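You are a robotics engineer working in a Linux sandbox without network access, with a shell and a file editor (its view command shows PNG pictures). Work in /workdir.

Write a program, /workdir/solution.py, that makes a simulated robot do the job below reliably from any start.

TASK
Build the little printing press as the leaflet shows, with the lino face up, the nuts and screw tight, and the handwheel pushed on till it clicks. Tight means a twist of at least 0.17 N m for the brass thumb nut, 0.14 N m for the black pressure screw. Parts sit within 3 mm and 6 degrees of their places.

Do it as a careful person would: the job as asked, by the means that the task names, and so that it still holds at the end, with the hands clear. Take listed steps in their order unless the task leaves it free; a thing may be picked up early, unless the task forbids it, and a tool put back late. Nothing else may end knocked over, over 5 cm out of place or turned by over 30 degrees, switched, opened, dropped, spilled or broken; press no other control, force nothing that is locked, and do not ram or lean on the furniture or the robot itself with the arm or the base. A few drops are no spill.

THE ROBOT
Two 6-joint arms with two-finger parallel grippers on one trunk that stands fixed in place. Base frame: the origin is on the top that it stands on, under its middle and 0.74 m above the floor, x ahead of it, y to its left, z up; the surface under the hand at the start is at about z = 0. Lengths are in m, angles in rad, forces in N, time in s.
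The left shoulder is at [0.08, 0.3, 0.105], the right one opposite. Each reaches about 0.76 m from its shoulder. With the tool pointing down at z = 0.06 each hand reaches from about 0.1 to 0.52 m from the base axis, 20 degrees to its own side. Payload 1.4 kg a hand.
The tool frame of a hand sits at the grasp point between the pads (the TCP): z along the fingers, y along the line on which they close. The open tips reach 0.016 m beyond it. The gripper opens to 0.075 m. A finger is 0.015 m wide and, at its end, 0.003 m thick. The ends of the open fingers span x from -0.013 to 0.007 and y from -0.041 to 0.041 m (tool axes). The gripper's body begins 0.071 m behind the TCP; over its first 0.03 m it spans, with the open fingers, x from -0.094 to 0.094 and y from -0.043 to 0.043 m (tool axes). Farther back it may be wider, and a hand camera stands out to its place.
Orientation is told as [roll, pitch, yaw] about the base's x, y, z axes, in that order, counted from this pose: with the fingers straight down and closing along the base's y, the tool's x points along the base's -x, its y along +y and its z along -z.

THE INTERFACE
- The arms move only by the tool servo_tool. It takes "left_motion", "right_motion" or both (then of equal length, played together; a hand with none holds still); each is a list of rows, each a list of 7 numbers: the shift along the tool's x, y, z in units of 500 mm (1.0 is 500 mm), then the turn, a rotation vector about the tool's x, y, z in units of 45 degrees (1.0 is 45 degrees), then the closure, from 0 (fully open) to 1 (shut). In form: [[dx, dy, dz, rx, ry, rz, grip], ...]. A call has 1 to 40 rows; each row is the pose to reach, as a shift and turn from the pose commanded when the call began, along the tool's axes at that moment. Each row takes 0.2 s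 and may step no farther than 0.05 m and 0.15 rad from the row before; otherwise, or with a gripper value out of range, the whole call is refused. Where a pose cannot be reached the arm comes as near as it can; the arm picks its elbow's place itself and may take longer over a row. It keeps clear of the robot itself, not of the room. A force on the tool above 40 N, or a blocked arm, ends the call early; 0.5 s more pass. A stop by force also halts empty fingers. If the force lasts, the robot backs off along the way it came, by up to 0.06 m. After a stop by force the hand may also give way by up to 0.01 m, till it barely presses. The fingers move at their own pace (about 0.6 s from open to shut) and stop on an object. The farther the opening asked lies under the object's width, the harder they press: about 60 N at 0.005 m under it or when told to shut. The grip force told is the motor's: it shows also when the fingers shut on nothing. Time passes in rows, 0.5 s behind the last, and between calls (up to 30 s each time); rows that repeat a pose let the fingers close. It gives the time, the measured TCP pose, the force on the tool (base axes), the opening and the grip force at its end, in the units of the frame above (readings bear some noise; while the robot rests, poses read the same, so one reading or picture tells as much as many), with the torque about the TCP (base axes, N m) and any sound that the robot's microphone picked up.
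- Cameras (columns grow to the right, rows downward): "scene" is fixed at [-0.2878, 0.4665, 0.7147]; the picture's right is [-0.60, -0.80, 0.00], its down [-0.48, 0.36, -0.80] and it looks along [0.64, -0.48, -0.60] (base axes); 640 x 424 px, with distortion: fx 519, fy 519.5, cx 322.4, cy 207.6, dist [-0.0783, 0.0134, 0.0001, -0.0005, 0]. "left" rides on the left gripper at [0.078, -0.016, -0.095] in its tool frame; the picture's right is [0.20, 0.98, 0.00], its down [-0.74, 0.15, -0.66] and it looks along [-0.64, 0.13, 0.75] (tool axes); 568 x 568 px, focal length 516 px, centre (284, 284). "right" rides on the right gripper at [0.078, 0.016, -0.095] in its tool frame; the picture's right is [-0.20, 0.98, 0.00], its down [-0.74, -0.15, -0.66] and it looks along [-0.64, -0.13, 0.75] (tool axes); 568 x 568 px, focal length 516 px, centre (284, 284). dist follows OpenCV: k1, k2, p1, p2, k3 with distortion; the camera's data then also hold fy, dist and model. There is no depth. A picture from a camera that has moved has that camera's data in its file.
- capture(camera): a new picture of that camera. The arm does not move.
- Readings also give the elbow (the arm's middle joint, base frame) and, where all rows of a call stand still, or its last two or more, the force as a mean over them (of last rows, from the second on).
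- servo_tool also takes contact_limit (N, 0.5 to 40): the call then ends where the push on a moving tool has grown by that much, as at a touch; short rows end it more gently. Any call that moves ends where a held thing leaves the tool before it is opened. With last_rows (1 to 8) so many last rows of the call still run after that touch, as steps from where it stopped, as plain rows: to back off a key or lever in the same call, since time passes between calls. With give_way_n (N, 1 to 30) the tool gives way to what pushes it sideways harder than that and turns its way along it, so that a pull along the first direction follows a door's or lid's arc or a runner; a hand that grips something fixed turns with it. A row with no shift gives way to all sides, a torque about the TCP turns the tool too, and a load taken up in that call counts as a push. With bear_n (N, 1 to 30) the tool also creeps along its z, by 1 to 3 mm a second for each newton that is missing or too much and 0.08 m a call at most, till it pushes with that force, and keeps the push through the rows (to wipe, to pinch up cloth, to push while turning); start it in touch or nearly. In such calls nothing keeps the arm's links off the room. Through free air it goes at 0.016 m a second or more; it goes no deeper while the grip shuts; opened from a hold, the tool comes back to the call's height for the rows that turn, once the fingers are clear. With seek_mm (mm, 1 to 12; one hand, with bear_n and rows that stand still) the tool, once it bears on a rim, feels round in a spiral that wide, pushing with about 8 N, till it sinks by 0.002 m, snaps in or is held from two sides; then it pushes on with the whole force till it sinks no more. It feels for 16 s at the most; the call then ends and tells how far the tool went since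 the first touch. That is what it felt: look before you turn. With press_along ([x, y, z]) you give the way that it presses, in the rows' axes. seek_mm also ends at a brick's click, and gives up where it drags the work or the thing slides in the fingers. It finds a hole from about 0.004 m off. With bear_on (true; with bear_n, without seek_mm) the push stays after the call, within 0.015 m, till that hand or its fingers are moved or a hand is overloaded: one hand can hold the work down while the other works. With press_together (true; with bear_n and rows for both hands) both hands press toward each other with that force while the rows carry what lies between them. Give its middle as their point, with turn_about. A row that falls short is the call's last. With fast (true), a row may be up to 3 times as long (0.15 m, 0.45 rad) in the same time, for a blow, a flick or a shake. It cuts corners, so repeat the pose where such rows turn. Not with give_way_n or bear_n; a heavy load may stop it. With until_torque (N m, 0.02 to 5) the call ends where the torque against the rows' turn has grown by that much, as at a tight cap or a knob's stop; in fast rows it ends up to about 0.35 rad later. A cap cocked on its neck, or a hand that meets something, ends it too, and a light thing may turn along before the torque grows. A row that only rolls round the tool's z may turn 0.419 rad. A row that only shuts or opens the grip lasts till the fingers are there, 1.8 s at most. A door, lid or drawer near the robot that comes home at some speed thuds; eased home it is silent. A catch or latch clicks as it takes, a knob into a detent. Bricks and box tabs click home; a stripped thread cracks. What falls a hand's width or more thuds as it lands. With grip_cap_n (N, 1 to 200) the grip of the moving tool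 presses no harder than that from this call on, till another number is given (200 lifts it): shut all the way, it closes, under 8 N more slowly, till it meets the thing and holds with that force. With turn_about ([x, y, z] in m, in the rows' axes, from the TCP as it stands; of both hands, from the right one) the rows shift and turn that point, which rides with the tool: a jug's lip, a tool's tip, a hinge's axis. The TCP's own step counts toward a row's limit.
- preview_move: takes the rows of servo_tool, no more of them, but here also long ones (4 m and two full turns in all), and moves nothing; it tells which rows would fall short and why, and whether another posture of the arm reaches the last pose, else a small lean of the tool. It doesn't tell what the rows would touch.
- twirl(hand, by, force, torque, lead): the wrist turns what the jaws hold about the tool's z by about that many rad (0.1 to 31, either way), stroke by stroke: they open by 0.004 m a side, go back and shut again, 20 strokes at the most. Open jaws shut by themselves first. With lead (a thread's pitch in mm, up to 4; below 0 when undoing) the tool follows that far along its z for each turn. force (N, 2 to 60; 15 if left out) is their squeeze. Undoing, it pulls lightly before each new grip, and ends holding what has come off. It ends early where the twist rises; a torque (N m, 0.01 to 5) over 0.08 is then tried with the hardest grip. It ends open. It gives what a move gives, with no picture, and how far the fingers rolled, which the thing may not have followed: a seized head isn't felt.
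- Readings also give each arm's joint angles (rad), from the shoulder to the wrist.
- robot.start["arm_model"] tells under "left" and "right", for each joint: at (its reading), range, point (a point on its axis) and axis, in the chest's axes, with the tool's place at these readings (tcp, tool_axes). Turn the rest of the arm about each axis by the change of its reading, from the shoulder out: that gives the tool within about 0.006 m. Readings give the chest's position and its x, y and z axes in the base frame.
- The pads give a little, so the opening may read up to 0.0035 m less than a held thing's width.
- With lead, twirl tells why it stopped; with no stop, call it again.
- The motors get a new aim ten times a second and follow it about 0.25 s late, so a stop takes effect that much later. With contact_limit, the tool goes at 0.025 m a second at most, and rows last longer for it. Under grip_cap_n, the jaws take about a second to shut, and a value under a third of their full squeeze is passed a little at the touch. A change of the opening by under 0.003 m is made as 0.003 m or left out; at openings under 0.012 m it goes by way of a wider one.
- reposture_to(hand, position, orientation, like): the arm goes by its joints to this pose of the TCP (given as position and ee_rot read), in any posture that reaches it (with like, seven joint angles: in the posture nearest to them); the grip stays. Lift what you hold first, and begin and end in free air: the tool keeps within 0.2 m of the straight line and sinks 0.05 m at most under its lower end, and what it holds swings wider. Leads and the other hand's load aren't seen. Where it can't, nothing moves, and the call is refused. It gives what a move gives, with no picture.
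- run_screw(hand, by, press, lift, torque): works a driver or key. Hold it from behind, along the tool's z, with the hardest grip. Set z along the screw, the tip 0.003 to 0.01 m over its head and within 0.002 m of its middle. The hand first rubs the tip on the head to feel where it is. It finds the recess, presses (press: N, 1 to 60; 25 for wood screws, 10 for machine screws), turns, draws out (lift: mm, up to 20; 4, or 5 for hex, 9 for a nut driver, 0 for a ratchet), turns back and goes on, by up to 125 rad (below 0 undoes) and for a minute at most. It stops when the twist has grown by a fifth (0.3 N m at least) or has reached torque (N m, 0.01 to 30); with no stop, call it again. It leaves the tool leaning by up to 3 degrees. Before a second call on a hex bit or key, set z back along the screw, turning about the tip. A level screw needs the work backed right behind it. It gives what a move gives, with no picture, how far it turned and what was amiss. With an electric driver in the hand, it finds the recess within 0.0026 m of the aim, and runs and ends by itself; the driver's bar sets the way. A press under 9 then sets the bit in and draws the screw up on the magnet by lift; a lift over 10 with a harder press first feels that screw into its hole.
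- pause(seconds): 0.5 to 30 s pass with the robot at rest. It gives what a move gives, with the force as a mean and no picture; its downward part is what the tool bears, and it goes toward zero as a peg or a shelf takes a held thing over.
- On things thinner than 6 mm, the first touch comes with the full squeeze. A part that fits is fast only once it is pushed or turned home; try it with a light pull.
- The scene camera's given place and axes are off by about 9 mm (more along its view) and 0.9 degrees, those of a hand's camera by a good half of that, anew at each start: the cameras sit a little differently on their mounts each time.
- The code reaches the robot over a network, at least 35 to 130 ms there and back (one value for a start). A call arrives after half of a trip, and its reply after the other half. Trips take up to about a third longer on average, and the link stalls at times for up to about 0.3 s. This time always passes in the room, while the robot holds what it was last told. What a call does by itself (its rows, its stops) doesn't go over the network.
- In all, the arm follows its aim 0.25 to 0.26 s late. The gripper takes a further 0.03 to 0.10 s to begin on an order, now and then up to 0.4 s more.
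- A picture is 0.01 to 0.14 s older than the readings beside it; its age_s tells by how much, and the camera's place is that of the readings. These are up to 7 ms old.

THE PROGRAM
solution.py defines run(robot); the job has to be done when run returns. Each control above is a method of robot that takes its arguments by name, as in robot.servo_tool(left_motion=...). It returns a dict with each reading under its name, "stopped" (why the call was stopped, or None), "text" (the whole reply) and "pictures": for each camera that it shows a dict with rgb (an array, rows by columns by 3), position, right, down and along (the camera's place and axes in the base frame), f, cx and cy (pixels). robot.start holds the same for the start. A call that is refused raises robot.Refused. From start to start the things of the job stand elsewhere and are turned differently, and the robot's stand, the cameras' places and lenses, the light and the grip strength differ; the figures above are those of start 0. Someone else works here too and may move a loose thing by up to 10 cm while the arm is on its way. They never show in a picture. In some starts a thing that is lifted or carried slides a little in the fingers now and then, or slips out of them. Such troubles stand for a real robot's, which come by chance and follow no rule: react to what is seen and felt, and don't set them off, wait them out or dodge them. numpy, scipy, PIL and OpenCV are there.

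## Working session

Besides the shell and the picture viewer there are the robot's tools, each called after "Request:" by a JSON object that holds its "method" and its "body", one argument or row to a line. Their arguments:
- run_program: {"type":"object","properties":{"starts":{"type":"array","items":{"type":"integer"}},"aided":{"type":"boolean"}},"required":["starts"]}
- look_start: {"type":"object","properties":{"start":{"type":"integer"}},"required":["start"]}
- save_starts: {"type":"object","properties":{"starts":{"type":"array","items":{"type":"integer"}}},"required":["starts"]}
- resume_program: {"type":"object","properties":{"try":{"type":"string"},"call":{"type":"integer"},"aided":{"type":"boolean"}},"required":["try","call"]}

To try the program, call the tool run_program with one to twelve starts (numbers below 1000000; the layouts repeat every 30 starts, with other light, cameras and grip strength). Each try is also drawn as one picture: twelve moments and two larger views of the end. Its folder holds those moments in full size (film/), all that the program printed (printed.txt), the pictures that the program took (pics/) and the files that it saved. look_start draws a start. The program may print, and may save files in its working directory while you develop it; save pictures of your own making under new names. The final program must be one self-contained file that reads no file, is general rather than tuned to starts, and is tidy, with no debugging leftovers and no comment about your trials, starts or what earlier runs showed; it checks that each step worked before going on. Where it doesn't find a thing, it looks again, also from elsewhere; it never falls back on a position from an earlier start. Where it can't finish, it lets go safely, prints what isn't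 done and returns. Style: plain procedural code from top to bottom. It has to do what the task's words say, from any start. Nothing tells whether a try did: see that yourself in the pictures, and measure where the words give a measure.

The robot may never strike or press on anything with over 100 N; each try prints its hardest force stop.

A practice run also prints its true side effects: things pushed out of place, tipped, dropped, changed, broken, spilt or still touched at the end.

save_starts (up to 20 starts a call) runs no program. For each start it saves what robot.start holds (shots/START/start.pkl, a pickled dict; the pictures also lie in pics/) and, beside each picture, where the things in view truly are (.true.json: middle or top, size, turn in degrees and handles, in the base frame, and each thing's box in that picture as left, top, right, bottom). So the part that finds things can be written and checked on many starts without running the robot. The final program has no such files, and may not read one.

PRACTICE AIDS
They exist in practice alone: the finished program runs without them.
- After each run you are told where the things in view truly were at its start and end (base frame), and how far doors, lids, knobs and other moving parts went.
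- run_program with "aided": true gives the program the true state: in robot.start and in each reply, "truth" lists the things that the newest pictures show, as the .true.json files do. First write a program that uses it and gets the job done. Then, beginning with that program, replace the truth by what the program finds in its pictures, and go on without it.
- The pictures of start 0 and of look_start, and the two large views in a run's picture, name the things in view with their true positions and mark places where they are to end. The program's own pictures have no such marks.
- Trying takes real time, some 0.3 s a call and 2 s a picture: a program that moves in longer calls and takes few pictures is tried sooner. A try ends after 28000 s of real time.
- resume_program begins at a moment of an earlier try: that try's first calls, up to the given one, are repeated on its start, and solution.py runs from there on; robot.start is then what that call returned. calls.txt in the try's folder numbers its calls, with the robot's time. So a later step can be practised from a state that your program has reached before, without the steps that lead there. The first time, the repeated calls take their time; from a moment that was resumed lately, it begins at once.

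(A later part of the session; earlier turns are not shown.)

```bash
cd /workdir; cat src/d_*.py src/e_*.py
```

```text
# ---------------------------------------------------------------- the arms' kinematics
# Joints: base, shoulder, elbow, wrist pitch, wrist yaw, roll. All of this works on stacks of poses, too.

JOINTS = [0, 1, 3, 4, 5, 6]
SHOULDER, UPPER_ARM, FOREARM, WRIST = 0.02 * X, 0.264 * Z, 0.245 * X + 0.06 * Z, -0.074 * Z
TOOL_DOWN = np.diag([-1.0, 1, -1, 1])
FLANGE = moved((-0.044, 0, -0.1663)) @ TOOL_DOWN
ARM_BALLS = [(0, (0, 0, -75), 55), (0, (12, 0, -10), 52), (1, (0, 0, 60), 42), (1, (0, 0, 110), 36), (1, (0, 0, 160), 36),
             (1, (0, 0, 210), 42), (2, (0, 0, 5), 55), (2, (40, 0, 55), 48), (2, (95, 0, 60), 35), (2, (145, 0, 60), 33),
             (2, (195, 0, 60), 35), (3, (0, 0, -5), 48), (3, (68, 0, -74), 44)]
HAND_BALLS = [((-44, 0, -160), 40), ((-48, 0, -115), 42), ((-70, 26, -70), 36), ((-70, -26, -70), 36), ((-14, 26, -66), 38),
              ((-14, -26, -66), 38), ((-10, 36, -18), 24), ((-10, -36, -18), 24), ((-8, 0, -14), 30), ((0, 38, 8), 10),
              ((0, -38, 8), 10), ((35, 0, -110), 18), ((87, 0, -105), 22)]
RADII = np.array([ball[-1] for ball in ARM_BALLS + HAND_BALLS]) * MM
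POLE = np.array([[40, 0, 15, 48], [35, 0, 55, 38]] + [[40 - 0.33 * z, 0, z, 26] for z in range(90, 600, 35)]) * MM


def spin(axis, angles):
    """A stack of turns about coordinate axis 0, 1 or 2."""
    poses = np.zeros(np.shape(angles) + (4, 4)) + np.eye(4)
    i, j = (axis + 1) % 3, (axis + 2) % 3
    poses[..., i, i] = poses[..., j, j] = np.cos(angles)
    poses[..., j, i] = np.sin(angles)
    poses[..., i, j] = -poses[..., j, i]
    return poses


def links(arm, joints):
    """The poses of turret, upper arm, forearm, wrist and tool."""
    q = np.moveaxis(joints, -1, 0)
    turret = moved(arm.base) @ spin(2, q[0])
    upper = turret @ moved(SHOULDER) @ spin(1, q[1])
    fore = upper @ moved(UPPER_ARM) @ spin(1, q[2] - PI / 2)
    wrist = fore @ moved(FOREARM) @ spin(1, q[3] - PI / 2)
    return turret, upper, fore, wrist, wrist @ moved(WRIST) @ spin(0, PI / 2 - q[4]) @ spin(2, -q[5]) @ FLANGE


def solve(arm, tools):
    """The joints that give these tool poses; not a number where the arm is too short."""
    hand = tools @ invert(FLANGE)
    out = hand[..., :3, 3] - arm.base
    base = np.arctan2(out[..., 1], out[..., 0])
    hand = spin(2, -base) @ hand
    pitch = np.arctan2(hand[..., 0, 2], hand[..., 2, 2])
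    far = length(out[..., :2]) - SHOULDER[0] - WRIST[2] * np.sin(pitch)
    high = out[..., 2] - WRIST[2] * np.cos(pitch)
    upper, fore = UPPER_ARM[2], length(FOREARM)
    cosine = (far ** 2 + high ** 2 - upper ** 2 - fore ** 2) / (2 * upper * fore)
    bend = np.arccos(np.where(np.abs(cosine) < 1, cosine, np.nan))
    shoulder = np.arctan2(far, high) - np.arctan2(fore * np.sin(bend), upper + fore * np.cos(bend))
    elbow = bend + np.arctan2(FOREARM[2], FOREARM[0])
    return np.stack([base, shoulder, elbow, pitch + PI - shoulder - elbow, PI / 2 + np.arcsin(hand[..., 1, 2].clip(-1, 1)),
                     np.arctan2(-hand[..., 1, 0], hand[..., 1, 1])], axis=-1)


def joint_errors(errors, joints):
    """How far the joints truly stand from their readings: an offset each, and sag under the arm's weight."""
    q = np.moveaxis(joints, -1, 0)
    hand = 0.15 * np.sin(q[1] + q[2] + q[3])
    fore = hand + 0.25 * np.sin(q[1] + q[2] - 0.24)
    levers = np.stack([0 * hand, fore + 0.26 * np.sin(q[1]), fore, hand, 0.1 * np.cos(q[4]), 0 * hand], axis=-1)
    return errors[:6] + errors[6:12] * levers


def camera_at(arm, joints, errors=None):
    """Where the hand's camera truly is at these joint readings."""
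    errors = arm.errors if errors is None else errors
    return arm.offset @ links(arm, joints + joint_errors(errors, joints))[-1] @ arm.lens @ untwist(errors[12:])


def tool_at(arm, joints):
    """Where the fingers truly are at these joint readings."""
    return camera_at(arm, joints) @ invert(arm.eye)


def joints_for(arm, tools):
    """The joint readings that truly bring the fingers to these poses."""
    true = solve(arm, invert(arm.offset) @ tools @ arm.eye @ invert(arm.lens @ untwist(arm.errors[12:])))
    return true - joint_errors(arm.errors, true - joint_errors(arm.errors, true))


def balls(arm, joints):
    """The middles of the balls that stand for the arm and its hand."""
    poses = links(arm, joints + joint_errors(arm.errors, joints))
    hand = [(4, np.add(at, -0.2 * arm.side * max(at[0], 0) * Y), radius) for at, radius in HAND_BALLS]
    return np.stack([poses[link][..., :3, :3] @ np.multiply(at, MM) + poses[link][..., :3, 3]
                     for link, at, _ in ARM_BALLS + hand], axis=-2)


def ball_gap(middles, radii, others, other_radii):
    return (length(middles[..., None, :] - others[..., None, :, :]) - radii[:, None] - other_radii).min((-1, -2))


def body_gap(arm, middles):
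    """The clearance of an arm's balls from its own lower links, from the pole and from the table."""
    outer = len(ARM_BALLS) - 1
    own = ball_gap(middles[..., outer:, :], RADII[outer:], middles[..., :6, :], RADII[:6])
    pole = ball_gap(middles[..., 4:, :], RADII[4:], POLE[:, :3], POLE[:, 3])
    table = (middles[..., 6:outer + 2, 2] - RADII[6:outer + 2]).min(-1)
    return np.minimum(np.minimum(own, pole), table)


def strain(arm, joints, spare=0.03):
    """A cost for postures: it grows near the joints' ends and the body, and is infinite beyond them."""
    room = np.minimum(joints - arm.limits[:, 0], arm.limits[:, 1] - joints)
    fine = (room > spare).all(-1)
    cost = np.full(joints.shape[:-1], np.inf)
    clearance = body_gap(arm, balls(arm, joints[fine]))
    cost[fine] = np.where(clearance > 0, np.exp(-clearance.clip(0) / 0.015) + np.exp(-room[fine] / 0.1).sum(-1)
                          + 0.3 * (joints[fine][:, 4] - PI / 2) ** 2, np.inf)
    return cost


def read_pose(reading, name):
    roll, pitch, yaw = reading[name + "_ee_rot"]
    return rigid(yaw * Z, reading[name + "_position"]) @ rigid(pitch * Y) @ rigid(roll * X) @ TOOL_DOWN


def camera_pose(shot):
    return from_axes(shot["right"], shot["down"], shot["along"], shot["position"])


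def make_arm(start, name):
    model = start["arm_model"][name]
    limits = np.array(model["range"])[JOINTS]
    limits[0] = np.sort(limits[0] * model["axis"][0][2])
    limits[2, 0], limits[4] = 0.5, (0.4, PI - 0.4)
    side = 1 if name == "left" else -1
    arm = Record(name=name, side=side, limits=limits, errors=np.zeros(18), sightings=[], droop=np.zeros(6), closure=0,
                 held=None, white=None, offset=np.eye(4),
                 base=np.add(start["chest position"], [*model["point"][0][:2], model["point"][1][2]]),
                 lens=invert(read_pose(start, name)) @ camera_pose(start["pictures"][name]))
    arm.eye = arm.lens
    return arm


# ---------------------------------------------------------------- commanding the arms
# A joint trails its command by its friction (the play) and by its load (the droop).

world = Record()
PLAY = np.array([5, 8, 10, 9, 7, 7]) * 0.001
FULL_OPENING = 0.075


def other(arm):
    return world.arms[arm is world.arms[0]]


def take(reading):
    for arm in world.arms:
        arm.joints = solve(arm, read_pose(reading, arm.name))
        arm.opening = reading[arm.name + "_gripper_width"]
        if arm.held:
            arm.held.pose = tool_at(arm, arm.joints) @ invert(arm.held.grasp)
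    world.reading = reading


def check_hold(arm):
    part = arm.held
    if part and arm.opening < part.width * MM * 0.75 - 2 * MM:
        arm.held = None
        forget(part)
        raise Trouble("the %s slipped out of the fingers" % part.kind.name)


def send(arm, aims, **options):
    """Plays commanded postures as rows, and tells whether all of them were followed."""
    for first in range(0, len(aims), 24):
        batch = np.array(aims[first:first + 24])
        steps = [twist(pose) for pose in invert(links(arm, arm.aim)[-1]) @ links(arm, batch)[-1]]
        rows = [[*(step[:3] / 0.5).tolist(), *(step[3:] / (PI / 4)).tolist(), float(arm.closure)] for step in steps]
        take(world.robot.servo_tool(**{arm.name + "_motion": rows}, **options))
        short = world.reading["stopped"] or any(words in world.reading["text"] for words in ("out of reach", "would meet"))
        arm.aim, arm.droop = (arm.joints, np.zeros(6)) if short else (batch[-1], arm.droop)
        check_hold(arm)
        if short:
            return False
    return True


def spaced(arm, start, end, shift, turn):
    """Postures from after start to end, so that the tool steps no farther than shift and turn."""
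    tools = links(arm, np.linspace(start, end, 11))[-1]
    steps = np.array([twist(invert(a) @ b) for a, b in zip(tools, tools[1:])])
    count = int(10 * max(length(steps[:, :3]).max() / shift, length(steps[:, 3:]).max() / turn)) + 1
    return list(np.linspace(start, end, count + 1)[1:])


def line_to(arm, tool, shift=0.01, turn=0.06):
    """Postures along the straight line from the fingers to a pose."""
    here = tool_at(arm, arm.joints)
    step = twist(invert(here) @ tool)
    count = int(max(length(step[:3]) / shift, length(step[3:]) / turn)) + 1
    return postures_for(arm, [here @ untwist(step * (k + 1) / count) for k in range(count)])


def postures_for(arm, tools):
    postures = joints_for(arm, np.array(tools))
    if not np.isfinite(postures).all():
        raise Trouble("the %s arm is too short" % arm.name)
    return postures.clip(arm.limits[:, 0] + 0.025, arm.limits[:, 1] - 0.025)


def follow(arm, postures, **options):
    """Goes through postures, with each joint's command ahead by its play."""
    aims = postures + arm.droop + PLAY * np.tanh(np.diff(np.vstack([arm.joints, postures]), axis=0) / 0.002)
    return send(arm, spaced(arm, arm.aim, aims[0], 0.045, 0.14) + list(aims[1:]), **options)


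def glide(arm, tool, free=True):
    """Goes straight to a pose with a fading tremble that frees the joints from their friction. Free air tells the droop.

    Gives the shift from that pose to where the fingers end."""
    postures = line_to(arm, tool, 0.01 if free else 0.003)
    ways = PLAY * np.array(list(itertools.product((1, -1), repeat=6)))
    tips = links(arm, postures[-1] + np.vstack([ways, np.zeros(6)]))[-1][:, :3, 3]
    sizes = np.concatenate([np.full(len(postures), 2.6), np.geomspace(3.2, 0.9, 14), [0]])
    tremble = (sizes * (-1) ** np.arange(len(sizes)))[:, None] * ways[length(tips[:-1] - tips[-1]).argmin()]
    aims = np.vstack([postures, np.tile(postures[-1], (15, 1))]) + arm.droop + tremble
    if send(arm, spaced(arm, arm.aim, aims[0], 0.045, 0.14) + list(aims[1:])) and free:
        arm.droop = arm.droop + 0.9 * (postures[-1] - arm.joints)
    return tool_at(arm, arm.joints)[:3, 3] - tool[:3, 3]


def advance(arm, tool):
    """Goes straight on to a pose in short strides, till something is in the way. Gives how far short it ends."""
    way = unit(tool[:3, 3] - tool_at(arm, arm.joints)[:3, 3])
    postures = line_to(arm, tool, 0.006)
    for stride in np.array_split(postures, (len(postures) + 3) // 4):
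        follow(arm, stride)
        if (tool_at(arm, stride[-1]) - tool_at(arm, arm.joints))[:3, 3] @ way > 5 * MM:
            break
    return (tool - tool_at(arm, arm.joints))[:3, 3] @ way


def relax(arm):
    """Stops pushing, and stays."""
    send(arm, spaced(arm, arm.aim, arm.joints + arm.droop, 0.02, 0.1))


def set_fingers(arm, opening, **options):
    arm.closure = np.clip(1 - opening / FULL_OPENING, 0, 1)
    send(arm, [arm.aim] * 3, **options)


# ---------------------------------------------------------------- finding a free way

def without(things, others):
    return [thing for thing in things if not any(thing is other for other in others)]


def obstacles(apart):
    return without(world.fixtures + world.parts, [apart])


def hand_of(arm):
    return hand_shape(arm.side, 5 * round(arm.opening / 0.005))


def clearance(arm, joints, far=0.05):
    """For a stack of postures: how far arm, hand and load keep from everything else, and their lowest points."""
    middles = balls(arm, joints)
    tools = tool_at(arm, joints)
    others = np.vstack([balls(other(arm), other(arm).joints), POLE[:, :3], middles[0, :1]])
    sizes = np.concatenate([RADII, POLE[:, 3], RADII[:1]])
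    room = np.minimum(body_gap(arm, middles) + 0.02, ball_gap(middles, RADII, others[:len(RADII)], RADII))
    points = apply_all(tools, hand_of(arm).cloud)
    if arm.held:
        load = apply_all(tools @ invert(arm.held.grasp), arm.held.shape.cloud)
        room = np.minimum(room, ball_gap(load, np.zeros(load.shape[1]), others, sizes))
        points = np.hstack([points, load])
    lowest = points[..., 2].min(1)
    radii = np.concatenate([RADII[6:len(ARM_BALLS)], np.zeros(points.shape[1])])
    points = np.hstack([middles[:, 6:len(ARM_BALLS)], points])
    for thing in obstacles(arm.held):
        local = apply(invert(thing.pose), points)
        outside = np.maximum(thing.shape.low - local, local - thing.shape.high).max(-1) - radii
        near = outside < far
        if near.any():
            outside[near] = depth(thing.shape, local[near]) - np.broadcast_to(radii, near.shape)[near]
            room = np.minimum(room, outside.min(1))
    return np.minimum(room, far), lowest


def route(arm, goal):
    """Postures that lead to the goal, clear of everything and high over the table."""
    ends = np.array([arm.joints, goal])
    room, low = clearance(arm, ends)
    places = tool_at(arm, ends)

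    def free(joints):
        away = length(tool_at(arm, joints)[:, None, :3, 3] - places[:, :3, 3])
        clear, lowest = clearance(arm, joints)
        return ((clear > np.minimum(world.margin, (room - 0.002 + 0.15 * away).min(1)))
                & (lowest > np.minimum(0.07 + world.margin, (low - 0.002 + 0.4 * away).min(1))))

    nodes = [ends - lift * np.eye(6)[1] for lift in (0.1, 0.2, 0.35, 0.5, 0.7)]
    for step in (0.03, 0.06, 0.1):
        nodes += [joints_for(arm, places @ moved(-step * Z)), joints_for(arm, moved(step * Z) @ places)]
    shares = world.chance.uniform(size=(150, 1))
    nodes.append(ends[0] + shares * (ends[1] - ends[0]) + world.chance.normal((0, -0.4, 0, 0, 0, 0), 0.35, (150, 6)))
    nodes = np.vstack(nodes)
    nodes = nodes[np.isfinite(nodes).all(1)].clip(arm.limits[:, 0] + 0.04, arm.limits[:, 1] - 0.04)
    nodes = np.vstack([ends, nodes[free(nodes)]])
    costs = length((nodes[:, None] - nodes) * [1, 1, 1, 0.7, 0.7, 0.4]) + 0.1
    checked = set()
    for _ in range(400):
        before = dijkstra(costs, indices=1, return_predecessors=True)[1]
        if before[0] < 0:
            break
        path = [0]
        while path[-1] != 1:
            path.append(before[path[-1]])
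        for leg in zip(path, path[1:]):
            if leg not in checked and not free(np.array(spaced(arm, *nodes[list(leg)], 0.012, 0.06))).all():
                costs[leg] = costs[leg[::-1]] = np.inf
                break
            checked.add(leg)
        else:
            return nodes[path[1:]]
    raise Trouble("the %s arm finds no free way" % arm.name)


def travel(arm, goal):
    postures, arm.offset = [arm.joints], np.eye(4)
    for posture in route(arm, goal):
        postures += spaced(arm, postures[-1], posture, 0.035, 0.11)
    if not follow(arm, np.array(postures[1:])):
        raise Trouble("the %s arm was stopped on its way" % arm.name)
    arm.droop = arm.droop + 0.5 * (goal - arm.joints)


def park(arm):
    """Draws an arm back to its own side."""
    rest = solve(arm, moved((0.24, 0.41 * arm.side, 0.2)) @ rigid(0.55 * arm.side * Z) @ rigid(-0.3 * Y) @ TOOL_DOWN)
    if np.abs(arm.joints - rest).max() > 0.1:
        travel(arm, rest)
```

```bash
cd /workdir; cat src/f_*.py src/g_*.py
```

```text
# ---------------------------------------------------------------- looking with the hand cameras

HERE = np.eye(4)
ORIGIN = Record(pose=HERE)
BOARD_TOP = 0.006
ERROR_SPREAD = np.array([0.04] * 6 + [0.06] * 6 + [0.003, 0.003, 0.006] + [0.008] * 3)


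def make_thing(shape, pose, kind=None):
    return Record(shape=shape, pose=pose, kind=kind, swell=-MM, state="loose" if kind and len(kind.grasps.poses) else "fixed")


def middle_of(thing):
    return apply(thing.pose, thing.shape.centre)


def scenery():
    return world.fixtures[:2] + world.parts


def anchor(thing, spread, pose=None):
    """A belief that a thing's middle is about where it is now, or at this pose. spread is in the base's axes."""
    pose = thing.pose if pose is None else pose
    place = moved(apply(pose, thing.shape.centre))
    return tie(ORIGIN, place, thing, invert(pose) @ place, spread)


def add_screens(view, arm, joints):
    """Tells a view where the robot is in its way."""
    partner = other(arm)
    view.screens = [(fingers_shape(round(arm.opening / MM)), invert(arm.eye), 0.7 * MM),
                    (hand_of(partner), invert(view.pose) @ tool_at(partner, partner.joints), 2 * MM)]
    middles = np.vstack([balls(each, at)[:len(ARM_BALLS)] for each, at in ((arm, joints), (partner, partner.joints))])
    view.balls = np.vstack([np.c_[middles, np.tile(RADII[:len(ARM_BALLS)], 2)], POLE])
    return view


def foreseen(arm, joints):
    """The view, without its picture, that an arm would have in a posture."""
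    view = Record(pose=camera_at(arm, joints), f=arm.sample.f, size=arm.sample.size, centre=arm.sample.centre)
    return add_screens(view, arm, joints)


def snap(arm):
    """Takes a picture. Its white is the colour of the grey board."""
    shot = world.robot.capture(camera=arm.name)["pictures"][arm.name]
    view = add_screens(make_view(shot, camera_at(arm, arm.joints)), arm, arm.joints)
    view.arm, view.joints = arm, arm.joints
    if world.fixtures:
        board = world.fixtures[1]
        points = box(np.arange(-160, 125, 10), np.arange(-370, 375, 10), [1.5]) * MM
        points = points[in_sight(view, board, points, screens_of(view, scenery()))]
        if len(points) > 25:
            arm.white = np.median(look_up(view.rgb, project(view, apply(invert(view.pose) @ board.pose, points))), axis=(0, 1))
    view.white = view.white if arm.white is None else arm.white
    return view


def viewpoints(arm, targets, near, far, count=4000):
    """Random postures whose camera has a target above the fingers. Gives joints, camera poses and costs."""
    ways = unit(world.chance.normal(size=(count, 3)))
    ways[:, 2] = -np.abs(ways[:, 2])
    right = unit(np.cross(ways, world.chance.normal(size=(count, 3))))
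    cameras = np.tile(HERE, (count, 1, 1))
    cameras[:, :3] = np.stack([right, np.cross(ways, right), ways, targets - ways * world.chance.uniform(near, far, (count, 1))], 2)
    cameras = cameras[(cameras[:, 2, 3] > 0.04) & (ways[:, 2] < -0.1)] @ rigid(-0.24 * X)
    joints = joints_for(arm, cameras @ invert(arm.eye))
    costs = strain(arm, joints, 0.06) + 0.15 * length(joints - arm.joints)
    return tuple(values[np.isfinite(costs)] for values in (joints, cameras, costs))


def go_to_best(arm, joints, costs, judge):
    """Goes to the cheapest posture that has room, with what judge adds to its cost."""
    ranked = []
    for k in np.argsort(costs)[:400]:
        room, lowest = clearance(arm, joints[k:k + 1])
        if room[0] > 1.2 * world.margin and lowest[0] > 0.03 + world.margin:
            ranked.append((costs[k] + judge(joints[k]), k))
            if len(ranked) == 30:
                break
    for cost, k in sorted(ranked)[:4]:
        if np.isfinite(cost):
            try:
                return travel(arm, joints[k])
            except Trouble as trouble:
                print(trouble)
    raise Trouble("the %s arm finds no place to look from" % arm.name)


def share_in_sight(view, thing):
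    whole = outline(thing.shape, apply(invert(thing.pose), view.pose[:3, 3]))[::3, :3]
    return in_sight(view, thing, whole, screens_of(view, scenery())).mean()


def look_at(arm, thing, near, far, dislike):
    """A picture of a thing. dislike rates postures by their joints and the ways from the thing to the camera."""
    joints, cameras, costs = viewpoints(arm, middle_of(thing), near, far)
    costs += dislike(joints, unit(cameras[:, :3, 3] - middle_of(thing)))
    go_to_best(arm, joints, costs, lambda posture: 5 * (1 - share_in_sight(foreseen(arm, posture), thing)))
    return snap(arm)


def shaken(shape, poses, count, spread):
    """Each pose, and count more that stray from it by about spread."""
    strays = world.chance.normal(size=(count, 6)) * spread * np.repeat([MM, PI / 180], 3)
    return np.array([moved(stray[:3]) @ turned_about(apply(pose, shape.centre), stray[3:]) @ pose
                     for pose in poses for stray in np.vstack([np.zeros(6), strays])])


def best_fit(view, thing, poses, spread):
    """Leaves a thing at the pose near these that fits a picture best. Gives its score and its share in sight."""
    fits = []
    for _, thing.pose in slide(view, thing.shape, shaken(thing.shape, poses, 12, np.minimum(spread, 5) * 0.7), 22, 1)[:3]:
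        belief = anchor(thing, spread)
        widest = np.clip(thing.shape.radius / length(middle_of(thing) - view.pose[:3, 3]) * 15, 2.5, 6)
        for _ in range(4):
            before = thing.pose
            adjust([thing], [(view, thing)], [belief], scenery(), np.geomspace(widest, 1, 8))
            if length(apply(thing.pose, thing.shape.corners) - apply(before, thing.shape.corners)).max() < 2 * MM:
                break
        score, share = fit_score(view, thing, scenery())
        fits.append((score + 0.3 * tint_score(view, thing, scenery()), score, share, thing.pose))
        if fits[-1][0] > 1.17:
            break
    _, score, share, thing.pose = max(fits, key=lambda fit: fit[0])
    return score, share


# ---------------------------------------------------------------- calibration

def find_fingers(arm, views):
    """Finds where the camera sits on the hand, from the outline of the open fingers."""
    shape = Record(**vars(fingers_shape(round(FULL_OPENING / MM))))
    keep = (shape.edges[:, 2] > -0.038) & (np.abs(shape.edges[:, 5]) + (shape.edges[:, 2] > 0.0155) > 0.3)
    shape.edges, shape.sharp = shape.edges[keep], shape.sharp[keep]
    fingers = make_thing(shape, invert(arm.lens))
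    belief = tie(ORIGIN, fingers.pose @ arm.lens, fingers, arm.lens, (4, 4, 6, 0.35, 0.35, 0.35))
    views = [Record(**{**vars(view), "pose": HERE, "screens": [], "balls": POLE[:0]}) for view in views]
    points, _, normals = edge_pixels(views[0], fingers.pose, seen_edges(views[0], fingers, []))
    shifts = box(np.arange(-12, 12.1, 0.75), np.arange(-12, 12.1, 0.75), np.arange(-15, 15.1, 1.5)) * MM
    pixels, scores = project(views[0], points + shifts[:, None]), 0
    for view in views[:3]:
        slopes = np.dstack(np.gradient(cv2.GaussianBlur(view.image.mean(2), (0, 0), 1.7))[::-1])
        scores += np.abs(np.sum(look_up(slopes, pixels) * normals, axis=2)).clip(0, 3).mean(1)
    fingers.pose = moved(shifts[scores.argmax()]) @ fingers.pose
    adjust([fingers], [(view, fingers) for view in views], [belief], [], (4, 3, 2, 2, 1.5, 1, 1, 1))
    arm.eye = invert(fingers.pose)


def fit_arms():
    """Fits both arms' errors and the frame's place to all sightings of the frame."""
    def misses(values):
        frame = world.frame.pose @ untwist(values[36:])
        rows = [values[:36] / np.tile(ERROR_SPREAD, 2), frame[2, :2] / 0.002, [(frame[2, 3] - BOARD_TOP) / 0.002]]
        for arm, errors in zip(world.arms, (values[:18], values[18:36])):
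            if arm.sightings:
                joints, frames, weights = map(np.array, zip(*arm.sightings))
                off = frames @ invert(frame) @ camera_at(arm, joints, errors)
                off = np.c_[off[:, :3, 3], (off[:, (2, 0, 1), (1, 2, 0)] - off[:, (1, 2, 0), (2, 0, 1)]) / 2]
                rows.append(np.einsum("nij,nj->ni", weights, off).ravel())
        return np.concatenate(rows)

    start = np.concatenate([arm.errors for arm in world.arms] + [np.zeros(6)])
    values = least_squares(misses, start, loss="soft_l1", f_scale=2, x_scale=0.01, max_nfev=15).x
    world.arms[0].errors, world.arms[1].errors = values[:18], values[18:36]
    for thing in world.fixtures:
        thing.pose = thing.pose @ untwist(values[36:])


def note_sighting(view, frame):
    """Uses a picture in which the frame was found at this pose to calibrate the arm."""
    view.pose = world.frame.pose @ invert(frame) @ view.pose
    loose = tie(ORIGIN, view.pose, view, HERE, (20, 20, 20, 5, 5, 5))
    covariance = adjust([view], [(view, world.frame)], [loose], scenery(), (1.5, 1, 1))
    covariance = 9 * covariance + np.diag([MM] * 3 + [0.004] * 3) ** 2
    view.arm.sightings.append((view.joints, invert(view.pose) @ world.frame.pose, invert(np.linalg.cholesky(covariance))))
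    fit_arms()
    view.pose = camera_at(view.arm, view.joints)


def sight_frame(view):
    """Finds the frame near its known place in a picture, and calibrates with it."""
    frame, known = world.frame, world.frame.pose
    poses = shaken(frame.shape, [known], 40, np.repeat([10, 4], 3) / np.sqrt(1 + len(view.arm.sightings)))
    score, share = best_fit(view, frame, [pose for _, pose in slide(view, frame.shape, poses, 80)[:4]], (30, 30, 30, 6, 6, 6))
    found, frame.pose = frame.pose, known
    if score > 0.73 and share > 0.4:
        note_sighting(view, found)
    return score, share


def find_frame():
    """Looks over the table between the arms till the frame shows."""
    kind = make_kind("frame", frame_shape(), "green", [Z], [])
    for attempt in range(10):
        arm = world.arms[attempt % 2]
        park(other(arm))
        target = np.array([0.35, 0, 0.05]) + world.chance.normal(0, (0.03, 0.1, 0)) * (attempt > 1)
        joints, cameras, costs = viewpoints(arm, target, 0.36, 0.44)
        costs += 10 * length(cameras[:, :3, 3] - (0.2, 0.2 * arm.side, 0.36))
        go_to_best(arm, joints, costs, lambda posture: 0)
        view = snap(arm)
        found = search(view, kind, BOARD_TOP, lambda place: length(place - target) < 0.35)
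        world.frame = make_thing(kind.shape, HERE, kind)
        if found and best_fit(view, world.frame, [pose for _, pose in found[:8]], (30, 30, 30, 8, 8, 8))[0] > 0.73:
            pose = world.frame.pose if world.frame.pose[0, 0] > 0 else world.frame.pose @ rigid(PI * Z)
            world.fixtures = [world.frame, make_thing(board_shape(), pose), make_thing(surroundings_shape(), pose)]
            world.frame.pose = pose
            return note_sighting(view, pose)
    raise Trouble("the press frame was not found")


def calibrate(arm):
    """Looks at the frame from postures that differ as much as they can."""
    park(other(arm))
    views = [arm.sample]

    def sameness(joints, ways):
        earlier = np.array([sighting[0] for sighting in arm.sightings] + [arm.joints])
        return 2 * np.exp(-length(joints[:, None] - earlier).min(1)) + 10 * np.maximum(0.4 - ways[:, 2], 0)

    while len(arm.sightings) < 7:
        if len(views) > 16:
            raise Trouble("the %s camera does not make out the frame" % arm.name)
        views.append(look_at(arm, world.frame, 0.33 if len(arm.sightings) < 3 else 0.25, 0.4, sameness))
        sight_frame(views[-1])
    find_fingers(arm, views)

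# ---------------------------------------------------------------- finding the parts

CELLS = box(np.arange(0, 600, 20), np.arange(-620, 621, 20), [20]) * MM


def promise(places):
    """How likely a part lies at these places: most of all on the board, and between it and the robot."""
    board, surroundings = world.fixtures[1:]
    local = apply(invert(board.pose), places)
    beyond = np.maximum(np.abs(local[:, :2] - (-0.07, 0)) - (0.24, 0.41), 0)
    taken = (depth(surroundings.shape, local) < 0) | (np.abs(local[:, :2]) < (0.08, 0.05)).all(1)
    for base in [POLE[0]] + [arm.base for arm in world.arms]:
        taken |= length(places[:, :2] - base[:2]) < 0.06
    return np.exp(-length(beyond) / 0.02) * ~taken


def cells_in_sight(view):
    """The table's cells that a view shows well, with the room round them."""
    near = (length(CELLS - view.pose[:3, 3]) < 0.45) & (unit(view.pose[:3, 3] - CELLS)[:, 2] > 0.5)
    near[near] = in_sight(view, ORIGIN, CELLS[near], screens_of(view, [world.frame]))
    return cv2.erode(near.reshape(30, -1).astype(np.uint8), np.ones((3, 3))).ravel() > 0


def survey_view():
    """A picture of as much as possible of the table that still needs a look."""
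    choices = []
    for arm in world.arms:
        targets = CELLS[world.chance.choice(len(CELLS), 4000, p=world.unseen / world.unseen.sum())]
        joints, cameras, costs = viewpoints(arm, targets, 0.27, 0.36)
        pixels = project(arm.sample, apply_all(invert(cameras), CELLS))
        ways = cameras[:, None, :3, 3] - CELLS
        shown = (np.abs(pixels - (284, 130)) < (240, 100)).all(2) & (length(ways) < 0.43) & (unit(ways)[..., 2] > 0.55)
        choices.append((arm, joints, costs, shown @ world.unseen * (1 + 0.5 * (arm is world.looker))))
    arm, joints, costs, worth = max(choices, key=lambda choice: choice[3].max(initial=0))
    world.looker, weights = arm, world.unseen * 15 / worth.max()
    park(other(arm))
    ranks = (costs - worth * 15 / worth.max()).argsort().argsort()
    go_to_best(arm, joints, ranks * 0.002, lambda posture: -weights @ cells_in_sight(foreseen(arm, posture)))
    view = snap(arm)
    world.unseen *= np.where(cells_in_sight(view), 0.1, 1)
    world.unseen *= 1 - 0.3 * np.exp(-(length(np.cross(unit(CELLS - view.pose[:3, 3]), view.pose[:3, 2])) / 0.4) ** 2)
    return view


def credit(view, part, score, share):
    """How much a sighting of a loose part is worth: nothing where it cannot be one."""
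    points = apply(part.pose, part.shape.hull_points)
    tint = tint_score(view, part, scenery())
    if score < 0.68 or share < 0.55 or tint < 0.5 or points[:, 2].min() < -0.012:
        return 0
    if any(gap(thing.shape, thing.pose, part.shape, part.pose) < -0.005 for thing in world.fixtures[::2]):
        return 0
    floating = max(0, headroom(world.ground, points) - 0.005)
    misses = sum(kind is part.kind and length(place - middle_of(part)) < 0.015 for kind, place in world.mistakes)
    return max(0, score + 0.3 * tint + 0.15 * share + 0.06 * np.log2(part.shape.radius / 0.02) - 20 * floating - 0.05 * misses)


def note_part(part):
    """Lists a newly seen part, unless something better is known in its place or enough of its kind are."""
    rivals = [rival for rival in world.parts if rival.state != "held" and (
        length(middle_of(rival) - middle_of(part)) < 0.015 or gap(rival.shape, rival.pose, part.shape, part.pose) < -0.004)]
    if sum(known.kind is part.kind for known in without(world.parts, rivals)) == sum(step.name == part.kind.name for step in STEPS):
        rivals += loose_parts(part.kind)[-1:] or [world.frame]
    if all(rival.state == "loose" and rival.credit < part.credit for rival in rivals):
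        world.parts = without(world.parts, rivals) + [part]


def spot_parts(view, kinds):
    """Searches a picture for parts of these kinds."""
    eye = view.pose[:3, 3]
    for kind in kinds:
        found = search(view, kind, BOARD_TOP + 0.003, lambda place: length(place - eye) < 0.5 and abs(place[1]) < 0.65)
        found, tried = [(apply(pose, kind.shape.centre), pose) for score, pose in found if score > 0.58], []
        for place, _ in found:
            if len(tried) < 4 and all(length(place - earlier) > 0.03 for earlier in tried):
                tried.append(place)
                part = make_thing(kind.shape, HERE, kind)
                known, world.parts = world.parts, [rival for rival in world.parts if rival.state != "loose"]
                fit = best_fit(view, part, [pose for near, pose in found if length(near - place) < 0.02][:3], (20, 20, 5, 8, 8, 20))
                part.credit, world.parts = credit(view, part, *fit), known
                if part.credit > 1.1:
                    note_part(part)


def loose_parts(kind):
    return sorted((part for part in world.parts if part.kind is kind and part.state == "loose"), key=lambda part: -part.credit)


def survey():
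    """Looks over the table till it is covered, so that no part is in the way unseen."""
    for _ in range(24):
        if world.unseen.sum() < 0.1 * promise(CELLS).sum():
            return
        spot_parts(survey_view(), world.kinds.values())


def forget(part):
    """Takes a part off the list, and asks for a new look round the place where it was."""
    world.parts = without(world.parts, [part])
    near = np.exp(-(length(CELLS[:, :2] - middle_of(part)[:2]) / 0.12) ** 4)
    world.unseen = np.maximum(world.unseen, 3 * near * (promise(CELLS) > 0))


def examine(view, part):
    """Fits a loose part anew on a close picture, whichever way up it lies. Tells whether it is there."""
    kind, guess = part.kind, part.pose
    height = apply(guess, kind.shape.corners)[:, 2].min()
    fits = []
    for up in kind.ups:
        poses = moved((*apply(guess, kind.shape.centre)[:2], height)) @ rest_poses(kind, [up])
        fits.append([pose for _, pose in slide(view, kind.shape, poses, 60)[:3]])
    for k, poses in enumerate(fits + [[guess]]):
        worth = credit(view, part, *best_fit(view, part, poses, (20, 20, 5, 10, 10, 20)))
        fits[k:k + 1] = [(worth + 0.1 * np.log(1 + len(seen_edges(view, part, []))) * (worth > 0), worth, part.pose)]
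    _, part.credit, pose = max(fits, key=lambda fit: fit[0])
    part.pose = pose if part.credit else guess
    return part.credit > 0


def inspect(part):
    """Takes a close look at a loose part, and another from elsewhere if it does not show."""
    place, tried = middle_of(part), [np.zeros(3)]
    arms = sorted(world.arms, key=lambda arm: abs(length(place - arm.base) - 0.3))
    for arm in (arms[0], arms[0], arms[1]):
        park(other(arm))
        try:
            view = look_at(arm, part, 0.16 + part.shape.radius, 0.22 + part.shape.radius,
                           lambda joints, ways: 8 * (ways[:, 2] - 0.8) ** 2 + 2 * (ways @ np.array(tried).T).max(1))
        except Trouble as trouble:
            print(trouble)
            continue
        tried.append(unit(view.pose[:3, 3] - place))
        if examine(view, part) and part.credit > 1.2:
            return True
        if len(tried) > 2:
            break
    return False


def find(kind):
    """A loose part of this kind, seen from close by."""
    for _ in range(40):
        candidates = loose_parts(kind)
        if not candidates:
            world.unseen = world.unseen + 0.01 * promise(CELLS)
            spot_parts(survey_view(), world.kinds.values())
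        elif inspect(candidates[0]):
            return candidates[0]
        else:
            world.mistakes.append((kind, middle_of(candidates[0])))
            forget(candidates[0])
    raise Trouble("no %s was found" % kind.name)
```

```bash
cd /workdir; cat src/h_*.py src/z_*.py; cat dev/spy.py dev/x3.py dev/mk.py dev/ed.py
```

```text
# ---------------------------------------------------------------- choosing grasps
# The hand comes and goes straight from above, so a map of heights tells where it has room.

MAP_CORNER, MAP_SIZE = np.array([-0.2, -0.9]), np.array([1000, 1800])
HOVER = 0.045
REGRASP_COST = 3


def height_map(things):
    """The top of the highest thing over each square millimetre."""
    heights = np.zeros(MAP_SIZE, np.float32)
    for thing in things:
        for solid, planes in zip(thing.shape.solids, np.split(thing.shape.planes, thing.shape.first[1:])):
            corners = (apply(thing.pose, solid)[:, :2] - MAP_CORNER) / MM
            low, high = (np.clip(end, 0, MAP_SIZE).astype(int) for end in (corners.min(0), corners.max(0) + 2))
            patch = np.s_[low[0]:high[0], low[1]:high[1]]
            normals = planes[:, :3] @ thing.pose[:3, :3].T
            rise = np.where(np.abs(normals[:, 2]) < 1e-6, 1e-6, normals[:, 2])
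            cells = np.moveaxis(np.mgrid[patch], 0, 2) * MM + MAP_CORNER
            levels = (normals @ thing.pose[:3, 3] - planes[:, 3] - cells @ normals[:, :2].T) / rise
            top = levels[..., rise > 0].min(2)
            heights[patch] = np.maximum(heights[patch], top * (top > levels[..., rise < 0].max(2)))
    return heights


def widened(heights, radius):
    return cv2.dilate(heights, cv2.getStructuringElement(cv2.MORPH_ELLIPSE, (2 * radius + 1,) * 2))


def headroom(heights, points):
    """How far the lowest of some points is above the map."""
    cells = ((points[..., :2] - MAP_CORNER) / MM + 0.5).astype(int).clip(0, MAP_SIZE - 1)
    return (points[..., 2] - heights[cells[..., 0], cells[..., 1]]).min(-1)


def maps_around(part, tight, roomy, resting=False):
    """Maps of all but a part, widened by the room that the hand needs and by the room that it likes."""
    heights = height_map(obstacles(part))
    sink = headroom(heights, apply(part.pose, part.shape.hull_points)) if resting else 0
    heights += np.clip(sink, -0.006, 0.005) * (sink < 0.005)
    return widened(heights, tight), widened(heights, roomy)


def reach_costs(arm, tools, shifts):
    """The strain of the worst posture that the tools have at these shifts."""
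    costs = np.zeros(tools.shape[:-2])
    for shift in shifts:
        open_ = np.isfinite(costs)
        costs[open_] = np.maximum(costs[open_], strain(arm, joints_for(arm, moved(shift) @ tools[open_]), 0.02 if arm.held else 0.06))
    return costs


def grasp_costs(arm, kind, grasps, pose, maps, shifts, drop=0, releasing=False):
    """For each twin and grasp on a part at a pose: a cost, and how far above the pose the hand has to stop."""
    tools = (pose @ kind.twins)[:, None] @ grasps.poses
    costs, stops = np.where(tools[..., 2, 2] < 0.2, 0.4 * (1 + tools[..., 2, 2]), np.inf), np.zeros(tools.shape[:2])
    costs[np.isfinite(costs)] += reach_costs(arm, tools[np.isfinite(costs)], shifts)
    for failure in world.failures:
        costs += 2 * np.exp(-np.sum(((tools - failure) / [0.7, 0.7, 0.7, 0.03]) ** 2, axis=(2, 3)))
    for t, g in zip(*np.nonzero(np.isfinite(costs))):
        opening = min(grasps.widths[g] + 7, 75) if releasing else grasps.openings[g]
        points = apply(tools[t, g].astype(np.float32), hand_points(arm.side, int(grasps.widths[g]), int(opening)))
        stops[t, g] = max(0, MM - headroom(maps[0], points))
        squeeze = np.clip(2 * MM - stops[t, g] - headroom(maps[1], points), 0, 0.008)
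        costs[t, g] += np.inf if stops[t, g] > drop else 80 * stops[t, g] + 150 * squeeze
    return costs, stops


def sound_grasps(kind):
    """The grasps of a kind that keep the hand's body off the part."""
    grasps = kind.grasps
    if not hasattr(grasps, "sound"):
        grasps.sound = np.array([gap(hand_shape(1, int(width) + 7), pose, kind.shape, HERE) > 1.5 * MM
                                 for pose, width in zip(grasps.poses, grasps.widths)])
    return Record(**{name: values[grasps.sound] for name, values in vars(grasps).items()})


def turning_costs(costs):
    """For twins in a ring: the cost of starting at each to screw a part down, and how many twins it gets on."""
    ahead = np.array([np.roll(costs, k, axis=0) for k in range(13)])
    runs = np.cumprod(ahead < np.minimum(costs + 1.5, 4), axis=0)
    count = runs.sum(0) - 1
    return np.where(count > 2, np.where(runs, ahead, 0).max(0) + 12 / count.clip(1), np.inf), count


def base_of(step):
    return next((part for part in world.parts if part.state == "fitted" and part.kind.name == step.base), world.frame)


def base_pose(step):
    """The frame's pose as the part that a step builds on has it."""
    base = base_of(step)
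    return base.pose if base is world.frame else base.pose @ invert(base.step.seat)


def way_of(step):
    return world.frame.pose[:3, :3] @ step.way


def seat_costs(arm, kind, grasps, step, maps):
    """For each twin and grasp: the cost of setting a part in, and how far above its seat it is let go."""
    shifts = [way_of(step) * (step.gates[0] + 0.005), np.zeros(3)]
    costs, stops = grasp_costs(arm, kind, grasps, base_pose(step) @ step.entry, maps, shifts, step.drop, True)
    return turning_costs(costs)[0] if step.threaded else costs, stops


def free_spots(part, count):
    """Places on the board with room round them, spread over what the arms reach."""
    taken = height_map(obstacles(part)) > BOARD_TOP + 0.004
    room = cv2.distanceTransform((~taken).astype(np.uint8), cv2.DIST_L2, 3) * MM
    inset = part.shape.radius / MM
    spots = apply(world.fixtures[1].pose, box(np.arange(inset - 165, 100, 10), np.arange(-300, 301, 10), [0]) * MM)
    cells = ((spots[:, :2] - MAP_CORNER) / MM).astype(int)
    space = np.minimum(room[cells[:, 0], cells[:, 1]] - part.shape.radius, length(spots[:, :2] - middle_of(world.frame)[:2]) - 0.11)
    chosen = []
    for aim in np.linspace(-0.15, 0.2, count):
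        worth = space.clip(None, 0.04) - 0.15 * length(spots[:, :2] - (0.25, aim)) - (space < 0.012)
        chosen.append(spots[worth.argmax()])
    return np.unique(chosen, axis=0)


def table_costs(arm, kind, grasps, poses):
    """For each pose on the open table and each grasp: a rough cost of the best twin."""
    costs = np.full((len(poses), len(kind.twins), len(grasps.poses)), np.inf)
    corners = np.array([hand_shape(arm.side, int(opening)).corners for opening in grasps.openings])
    for k, pose in enumerate(poses):
        tools = (pose @ kind.twins)[:, None] @ grasps.poses
        lowest = np.einsum("tgd,gnd->tgn", tools[..., 2, :3], corners).min(2) + tools[..., 2, 3]
        fine = (tools[..., 2, 2] < -0.2) & (lowest > BOARD_TOP + 1.5 * MM)
        costs[k][fine] = reach_costs(arm, tools[fine], [HOVER * Z, 0 * Z]) + 0.8 * (1 + tools[fine][:, 2, 2])
    return costs.min(1)


def table_poses(part):
    """Steady poses in which a part can be put down."""
    kind = part.kind
    ups = {"screw": [X], "nut": [Z, -Z, X], "handwheel": [Y, -Y]}.get(kind.name, kind.ups)
    return np.array([moved(spot) @ pose for spot in free_spots(part, 3) for pose in rest_poses(kind, ups, 30)])


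def plan(part, step):
    """The arm and grasp to take a part with, and the poses to put it down in, best first, if it cannot go straight in."""
    kind, grasps = part.kind, sound_grasps(part.kind)
    near, far = maps_around(part, 2, 8, part.state == "loose"), maps_around(part, 2, 4)
    picks, stops = np.swapaxes([grasp_costs(arm, kind, grasps, part.pose, near, [HOVER * Z, 0 * Z], 3 * MM) for arm in world.arms], 0, 1)
    picks += grasps.costs + 400 * stops
    onward = seats = np.array([seat_costs(arm, kind, grasps, step, far)[0].min(0) for arm in world.arms])
    poses = None
    if not (picks.min(1) + seats).min() < (seats + grasps.costs).min() + REGRASP_COST + 1:
        poses = table_poses(part)
        table = np.stack([table_costs(arm, kind, grasps, poses) for arm in world.arms], axis=1)
        for _ in range(3):
            values = (table + grasps.costs + onward).min((1, 2)) + REGRASP_COST
            onward = np.minimum(seats, (table + values[:, None, None]).min(0))
    totals = picks + onward[:, None]
    if not np.isfinite(totals.min()):
        raise Trouble("there is no way to take the %s to its place" % kind.name)
    a, t, g = np.unravel_index(totals.argmin(), totals.shape)
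    pose = invert(part.pose) @ moved(stops[a, t, g] * Z) @ part.pose @ kind.twins[t] @ grasps.poses[g]
    grasp = Record(pose=pose, width=grasps.widths[g], opening=grasps.openings[g], cost=totals.min())
    if onward[a, g] == seats[a, g]:
        return world.arms[a], grasp, []
    costs = table[:, a, g] + values
    return world.arms[a], grasp, [poses[k] for k in np.argsort(costs)[:12] if np.isfinite(costs[k])]

def begin(robot):
    world.robot, world.kinds, world.chance = robot, make_kinds(), np.random.default_rng(0)
    world.arms = [make_arm(robot.start, name) for name in ("left", "right")]
    world.fixtures, world.parts, world.failures, world.mistakes, world.margin = [], [], [], [], 0.035
    take(robot.start)
    for arm in world.arms:
        arm.aim, arm.sample = arm.joints, make_view(robot.start["pictures"][arm.name], HERE)
        find_fingers(arm, [arm.sample])
    find_frame()
    for arm in world.arms:
        calibrate(arm)
    world.margin, world.unseen, world.looker = 0.012, promise(CELLS), None
    world.ground = widened(height_map(world.fixtures[:2]), 5)
import pickle as _pk,time as _tm,traceback as _tb,os as _os,glob as _gl
np.set_printoptions(precision=1,suppress=True,linewidth=200)
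class Spy:
    def __init__(s,robot): s.r=robot;s.start=robot.start;s.Refused=robot.Refused;s.log=[];s.truth=None;s.n=0;s.t=0
    def __getattr__(s,name):
        def call(**kw):
            r=getattr(s.r,name)(**kw);s.n+=1;s.truth=r.get('truth',s.truth);s.t=r.get('time',s.t)
            if r.get('stopped'): log('STOPPED',r['stopped'])
            s.log.append((name,kw,{k:v for k,v in r.items() if k!='pictures'}));return r
        return call
_T0=_tm.time();_L=open('log.txt','w');_last=[None]
def log(*a): _print('%d'%getattr(getattr(world,'robot',None),'n',0),*a,file=_L,flush=True)
_print=print
def print(*a): log('PRINT',*a)
def mm(T): return np.r_[twist(T)[:3]*1000,np.degrees(twist(T)[3:])]
def rel(p): return mm(invert(world.frame.pose)@p)
def state():
    return dict(n=world.robot.n,frame=world.frame.pose,unseen=world.unseen,margin=world.margin,failures=world.failures,
      arms=[{k:v for k,v in vars(a).items() if k not in('held','sample')}|dict(held=next((i for i,p in enumerate(world.parts) if p is a.held),None),sample=Record(f=a.sample.f,size=a.sample.size,centre=a.sample.centre)) for a in world.arms],
      parts=[{k:v for k,v in vars(p).items() if k not in('kind','shape')}|dict(kind=p.kind.name) for p in world.parts])
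def checkpoint(name): _pk.dump(state(),open('ck_%s.pkl'%name,'wb'));log('checkpoint',name,'sim %.0f real %.0f'%(world.robot.t,_tm.time()-_T0))
def restore(robot,d):
    if isinstance(d,str): d=_pk.load(open(_gl.glob(d)[0],'rb'))
    world.robot,world.kinds,world.chance=robot,make_kinds(),np.random.default_rng(0);robot.n=d['n']
    world.frame=make_thing(frame_shape(),d['frame'],None);world.fixtures=[world.frame,make_thing(board_shape(),d['frame']),make_thing(surroundings_shape(),d['frame'])]
    world.unseen,world.margin,world.failures,world.looker=d['unseen'],d['margin'],d['failures'],None;world.mistakes=[];world.ground=widened(height_map(world.fixtures[:2]),5)
    world.parts=[Record(**p|dict(kind=world.kinds[p['kind']],shape=world.kinds[p['kind']].shape)) for p in d['parts']]
    world.arms=[Record(**a|dict(held=None if a['held'] is None else world.parts[a['held']])) for a in d['arms']]
_o=dict(globals())
def snap(arm):
    v=_o['snap'](arm);v.n=world.robot.n;_os.makedirs('v',exist_ok=True);cv2.imwrite('v/%04d.png'%v.n,v.rgb.astype(np.uint8)[...,::-1])
    if hasattr(world,'unseen'): _pk.dump(state()|dict(arm=arm.name,white=v.white,truth=world.robot.truth),open('v/%04d.pkl'%v.n,'wb'))
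    return v
def draw(view,things,tag=''):
    im=(255*(view.rgb/255.)**0.6).astype(np.uint8);U=[edge_pixels(view,invert(view.pose)@t.pose,seen_edges(view,t,scenery()))[1] for t in things]
    u=project(view,apply(invert(view.pose)@things[0].pose,things[0].shape.cloud));c=(u.min(0)+u.max(0))/2;r=min(284,(u.max(0)-u.min(0)).max()*0.7+40);c=(c.clip(r,568-r)-r).astype(int);r=int(2*r)
    im=cv2.resize(im[c[1]:c[1]+r,c[0]:c[0]+r],(400,400),interpolation=cv2.INTER_CUBIC if r<400 else cv2.INTER_AREA)
    for k,uv in enumerate(U):
        for u in uv: cv2.circle(im,tuple((((u-c+0.5)*400/r-0.5)*16).astype(int)),12,[(255,0,255),(0,255,255),(255,255,0)][k%3],-1,cv2.LINE_AA,4)
    im=np.ascontiguousarray(im[::-1,::-1]);cv2.putText(im,'%d%s %s'%(view.n,view.arm.name[0],tag),(3,16),0,0.55,(255,255,0),2);_os.makedirs('o',exist_ok=True);cv2.imwrite('o/%04d.jpg'%view.n,im[...,::-1])
def hook(name,after):
    if name not in _o: return
    def f(*a,**k):
        r=_o[name](*a,**k);after(r,*a,**k);return r
    globals()[name]=f
sc=lambda v,p:'%.2f/%.2f/%.2f'%(*fit_score(v,p,scenery()),tint_score(v,p,scenery()))
hook('refit',lambda r,v,p,s:(log('refit',r,sc(v,p),rel(p.pose)),draw(v,[p],'refit')))
hook('examine',lambda r,v,p:(log('examine',p.kind.name,'%.2f'%p.credit,sc(v,p),rel(p.pose)),draw(v,[p],'examine')))
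hook('fit_held',lambda r,v,*a:(_last[0] is not None and abs(_last[0].n-v.n)<2 or log('held %.2f'%r,mm(v.arm.held.grasp)),draw(v,[v.arm.held],'held')))
hook('register',lambda r,v:(_last.__setitem__(0,v),r or (log('register failed',sc(v,world.frame)),draw(v,[world.frame],'register'))))
def _m(r,arm,views,base):
    p=arm.held;log('measure',*[sc(v,p)[:9]+':'+sc(v,world.frame)[:4] for v in views],rel(p.pose),'grasp',mm(p.grasp)[:3])
    for v in views: draw(v,[p,world.frame]+[base]*(base is not world.frame),'measure')
hook('measure',_m)
hook('plan',lambda r,p,s:log('plan',p.kind.name,r[0].name,'cost %.1f'%r[1].cost,'w',r[1].width,mm(r[1].pose),len(r[2])))
hook('advance',lambda r,arm,*a:log('advance short %.1f'%(r*1000),'F',np.array(world.reading[arm.name+'_wrist_force'])))
hook('glide',lambda r,arm,tool,free=True:log('  glide' if free else '  press',r*1000,*([] if free else ['F',np.array(world.reading[arm.name+'_wrist_force'])])))
hook('poking_pose',lambda r,p,*a:log('poke',r[0].name,a[-1]*1000,rel(r[1])[:3],r[1][:3,2]))
hook('set_fingers',lambda r,arm,o,**k:o<0.07 and log('fingers %.0f -> %.1f'%(o*1000,arm.opening*1000)))
hook('check_seat',lambda r,p,s:(log('seat',p.kind.name,r*1000,sc(_last[0],p),rel(p.pose)),draw(_last[0],[p,world.frame],'seat')))
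def saved(f):
    def run(robot):
        spy=Spy(robot);t0=_tm.time();c0=_tm.process_time()
        try: f(spy)
        except Exception: _print(_tb.format_exc()[-500:]);log(_tb.format_exc())
        _print('real %.0f s cpu %.0f s calls %d'%(_tm.time()-t0,_tm.process_time()-c0,spy.n))
        if type(robot).__name__!='Fake': _pk.dump(spy.log,open('calls.pkl','wb'))
    return run
def explore(robot):
    begin(robot);checkpoint('cal');survey();checkpoint('survey')
    for p in world.parts: log(p.kind.name,'%.2f'%p.credit,(middle_of(p)-world.frame.pose[:3,3])*1000)
    for k,step in enumerate(STEPS[:10]):
        fit_part(step);checkpoint('s%d'%k)
run=saved(explore)
import sys,glob
src=''.join(open(f).read() for f in sorted(glob.glob('/workdir/src/*.py')))
for f in sys.argv[1:]: src+='\n\n'+open('/workdir/dev/'+f).read()
open('/workdir/solution.py','w').write(src)
def sub(f,a,b,every=False):
    f='/workdir/'+f;s=open(f).read();assert a in s,(f,a);open(f,'w').write(s.replace(a,b) if every else s.replace(a,b,1))
def cut(f,a,b,new=''):
    f='/workdir/'+f;s=open(f).read();i=s.index(a);j=s.index(b,i+1) if b else len(s);open(f,'w').write(s[:i]+new+s[j:])
A,B,C,CS,D,E,F,G,H,I,J,Z=['src/'+n+'.py' for n in 'a_geometry b_shapes c_vision c_with_search d_arms e_motion f_looking g_finding h_planning i_handling j_screwing z_run'.split()]
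```

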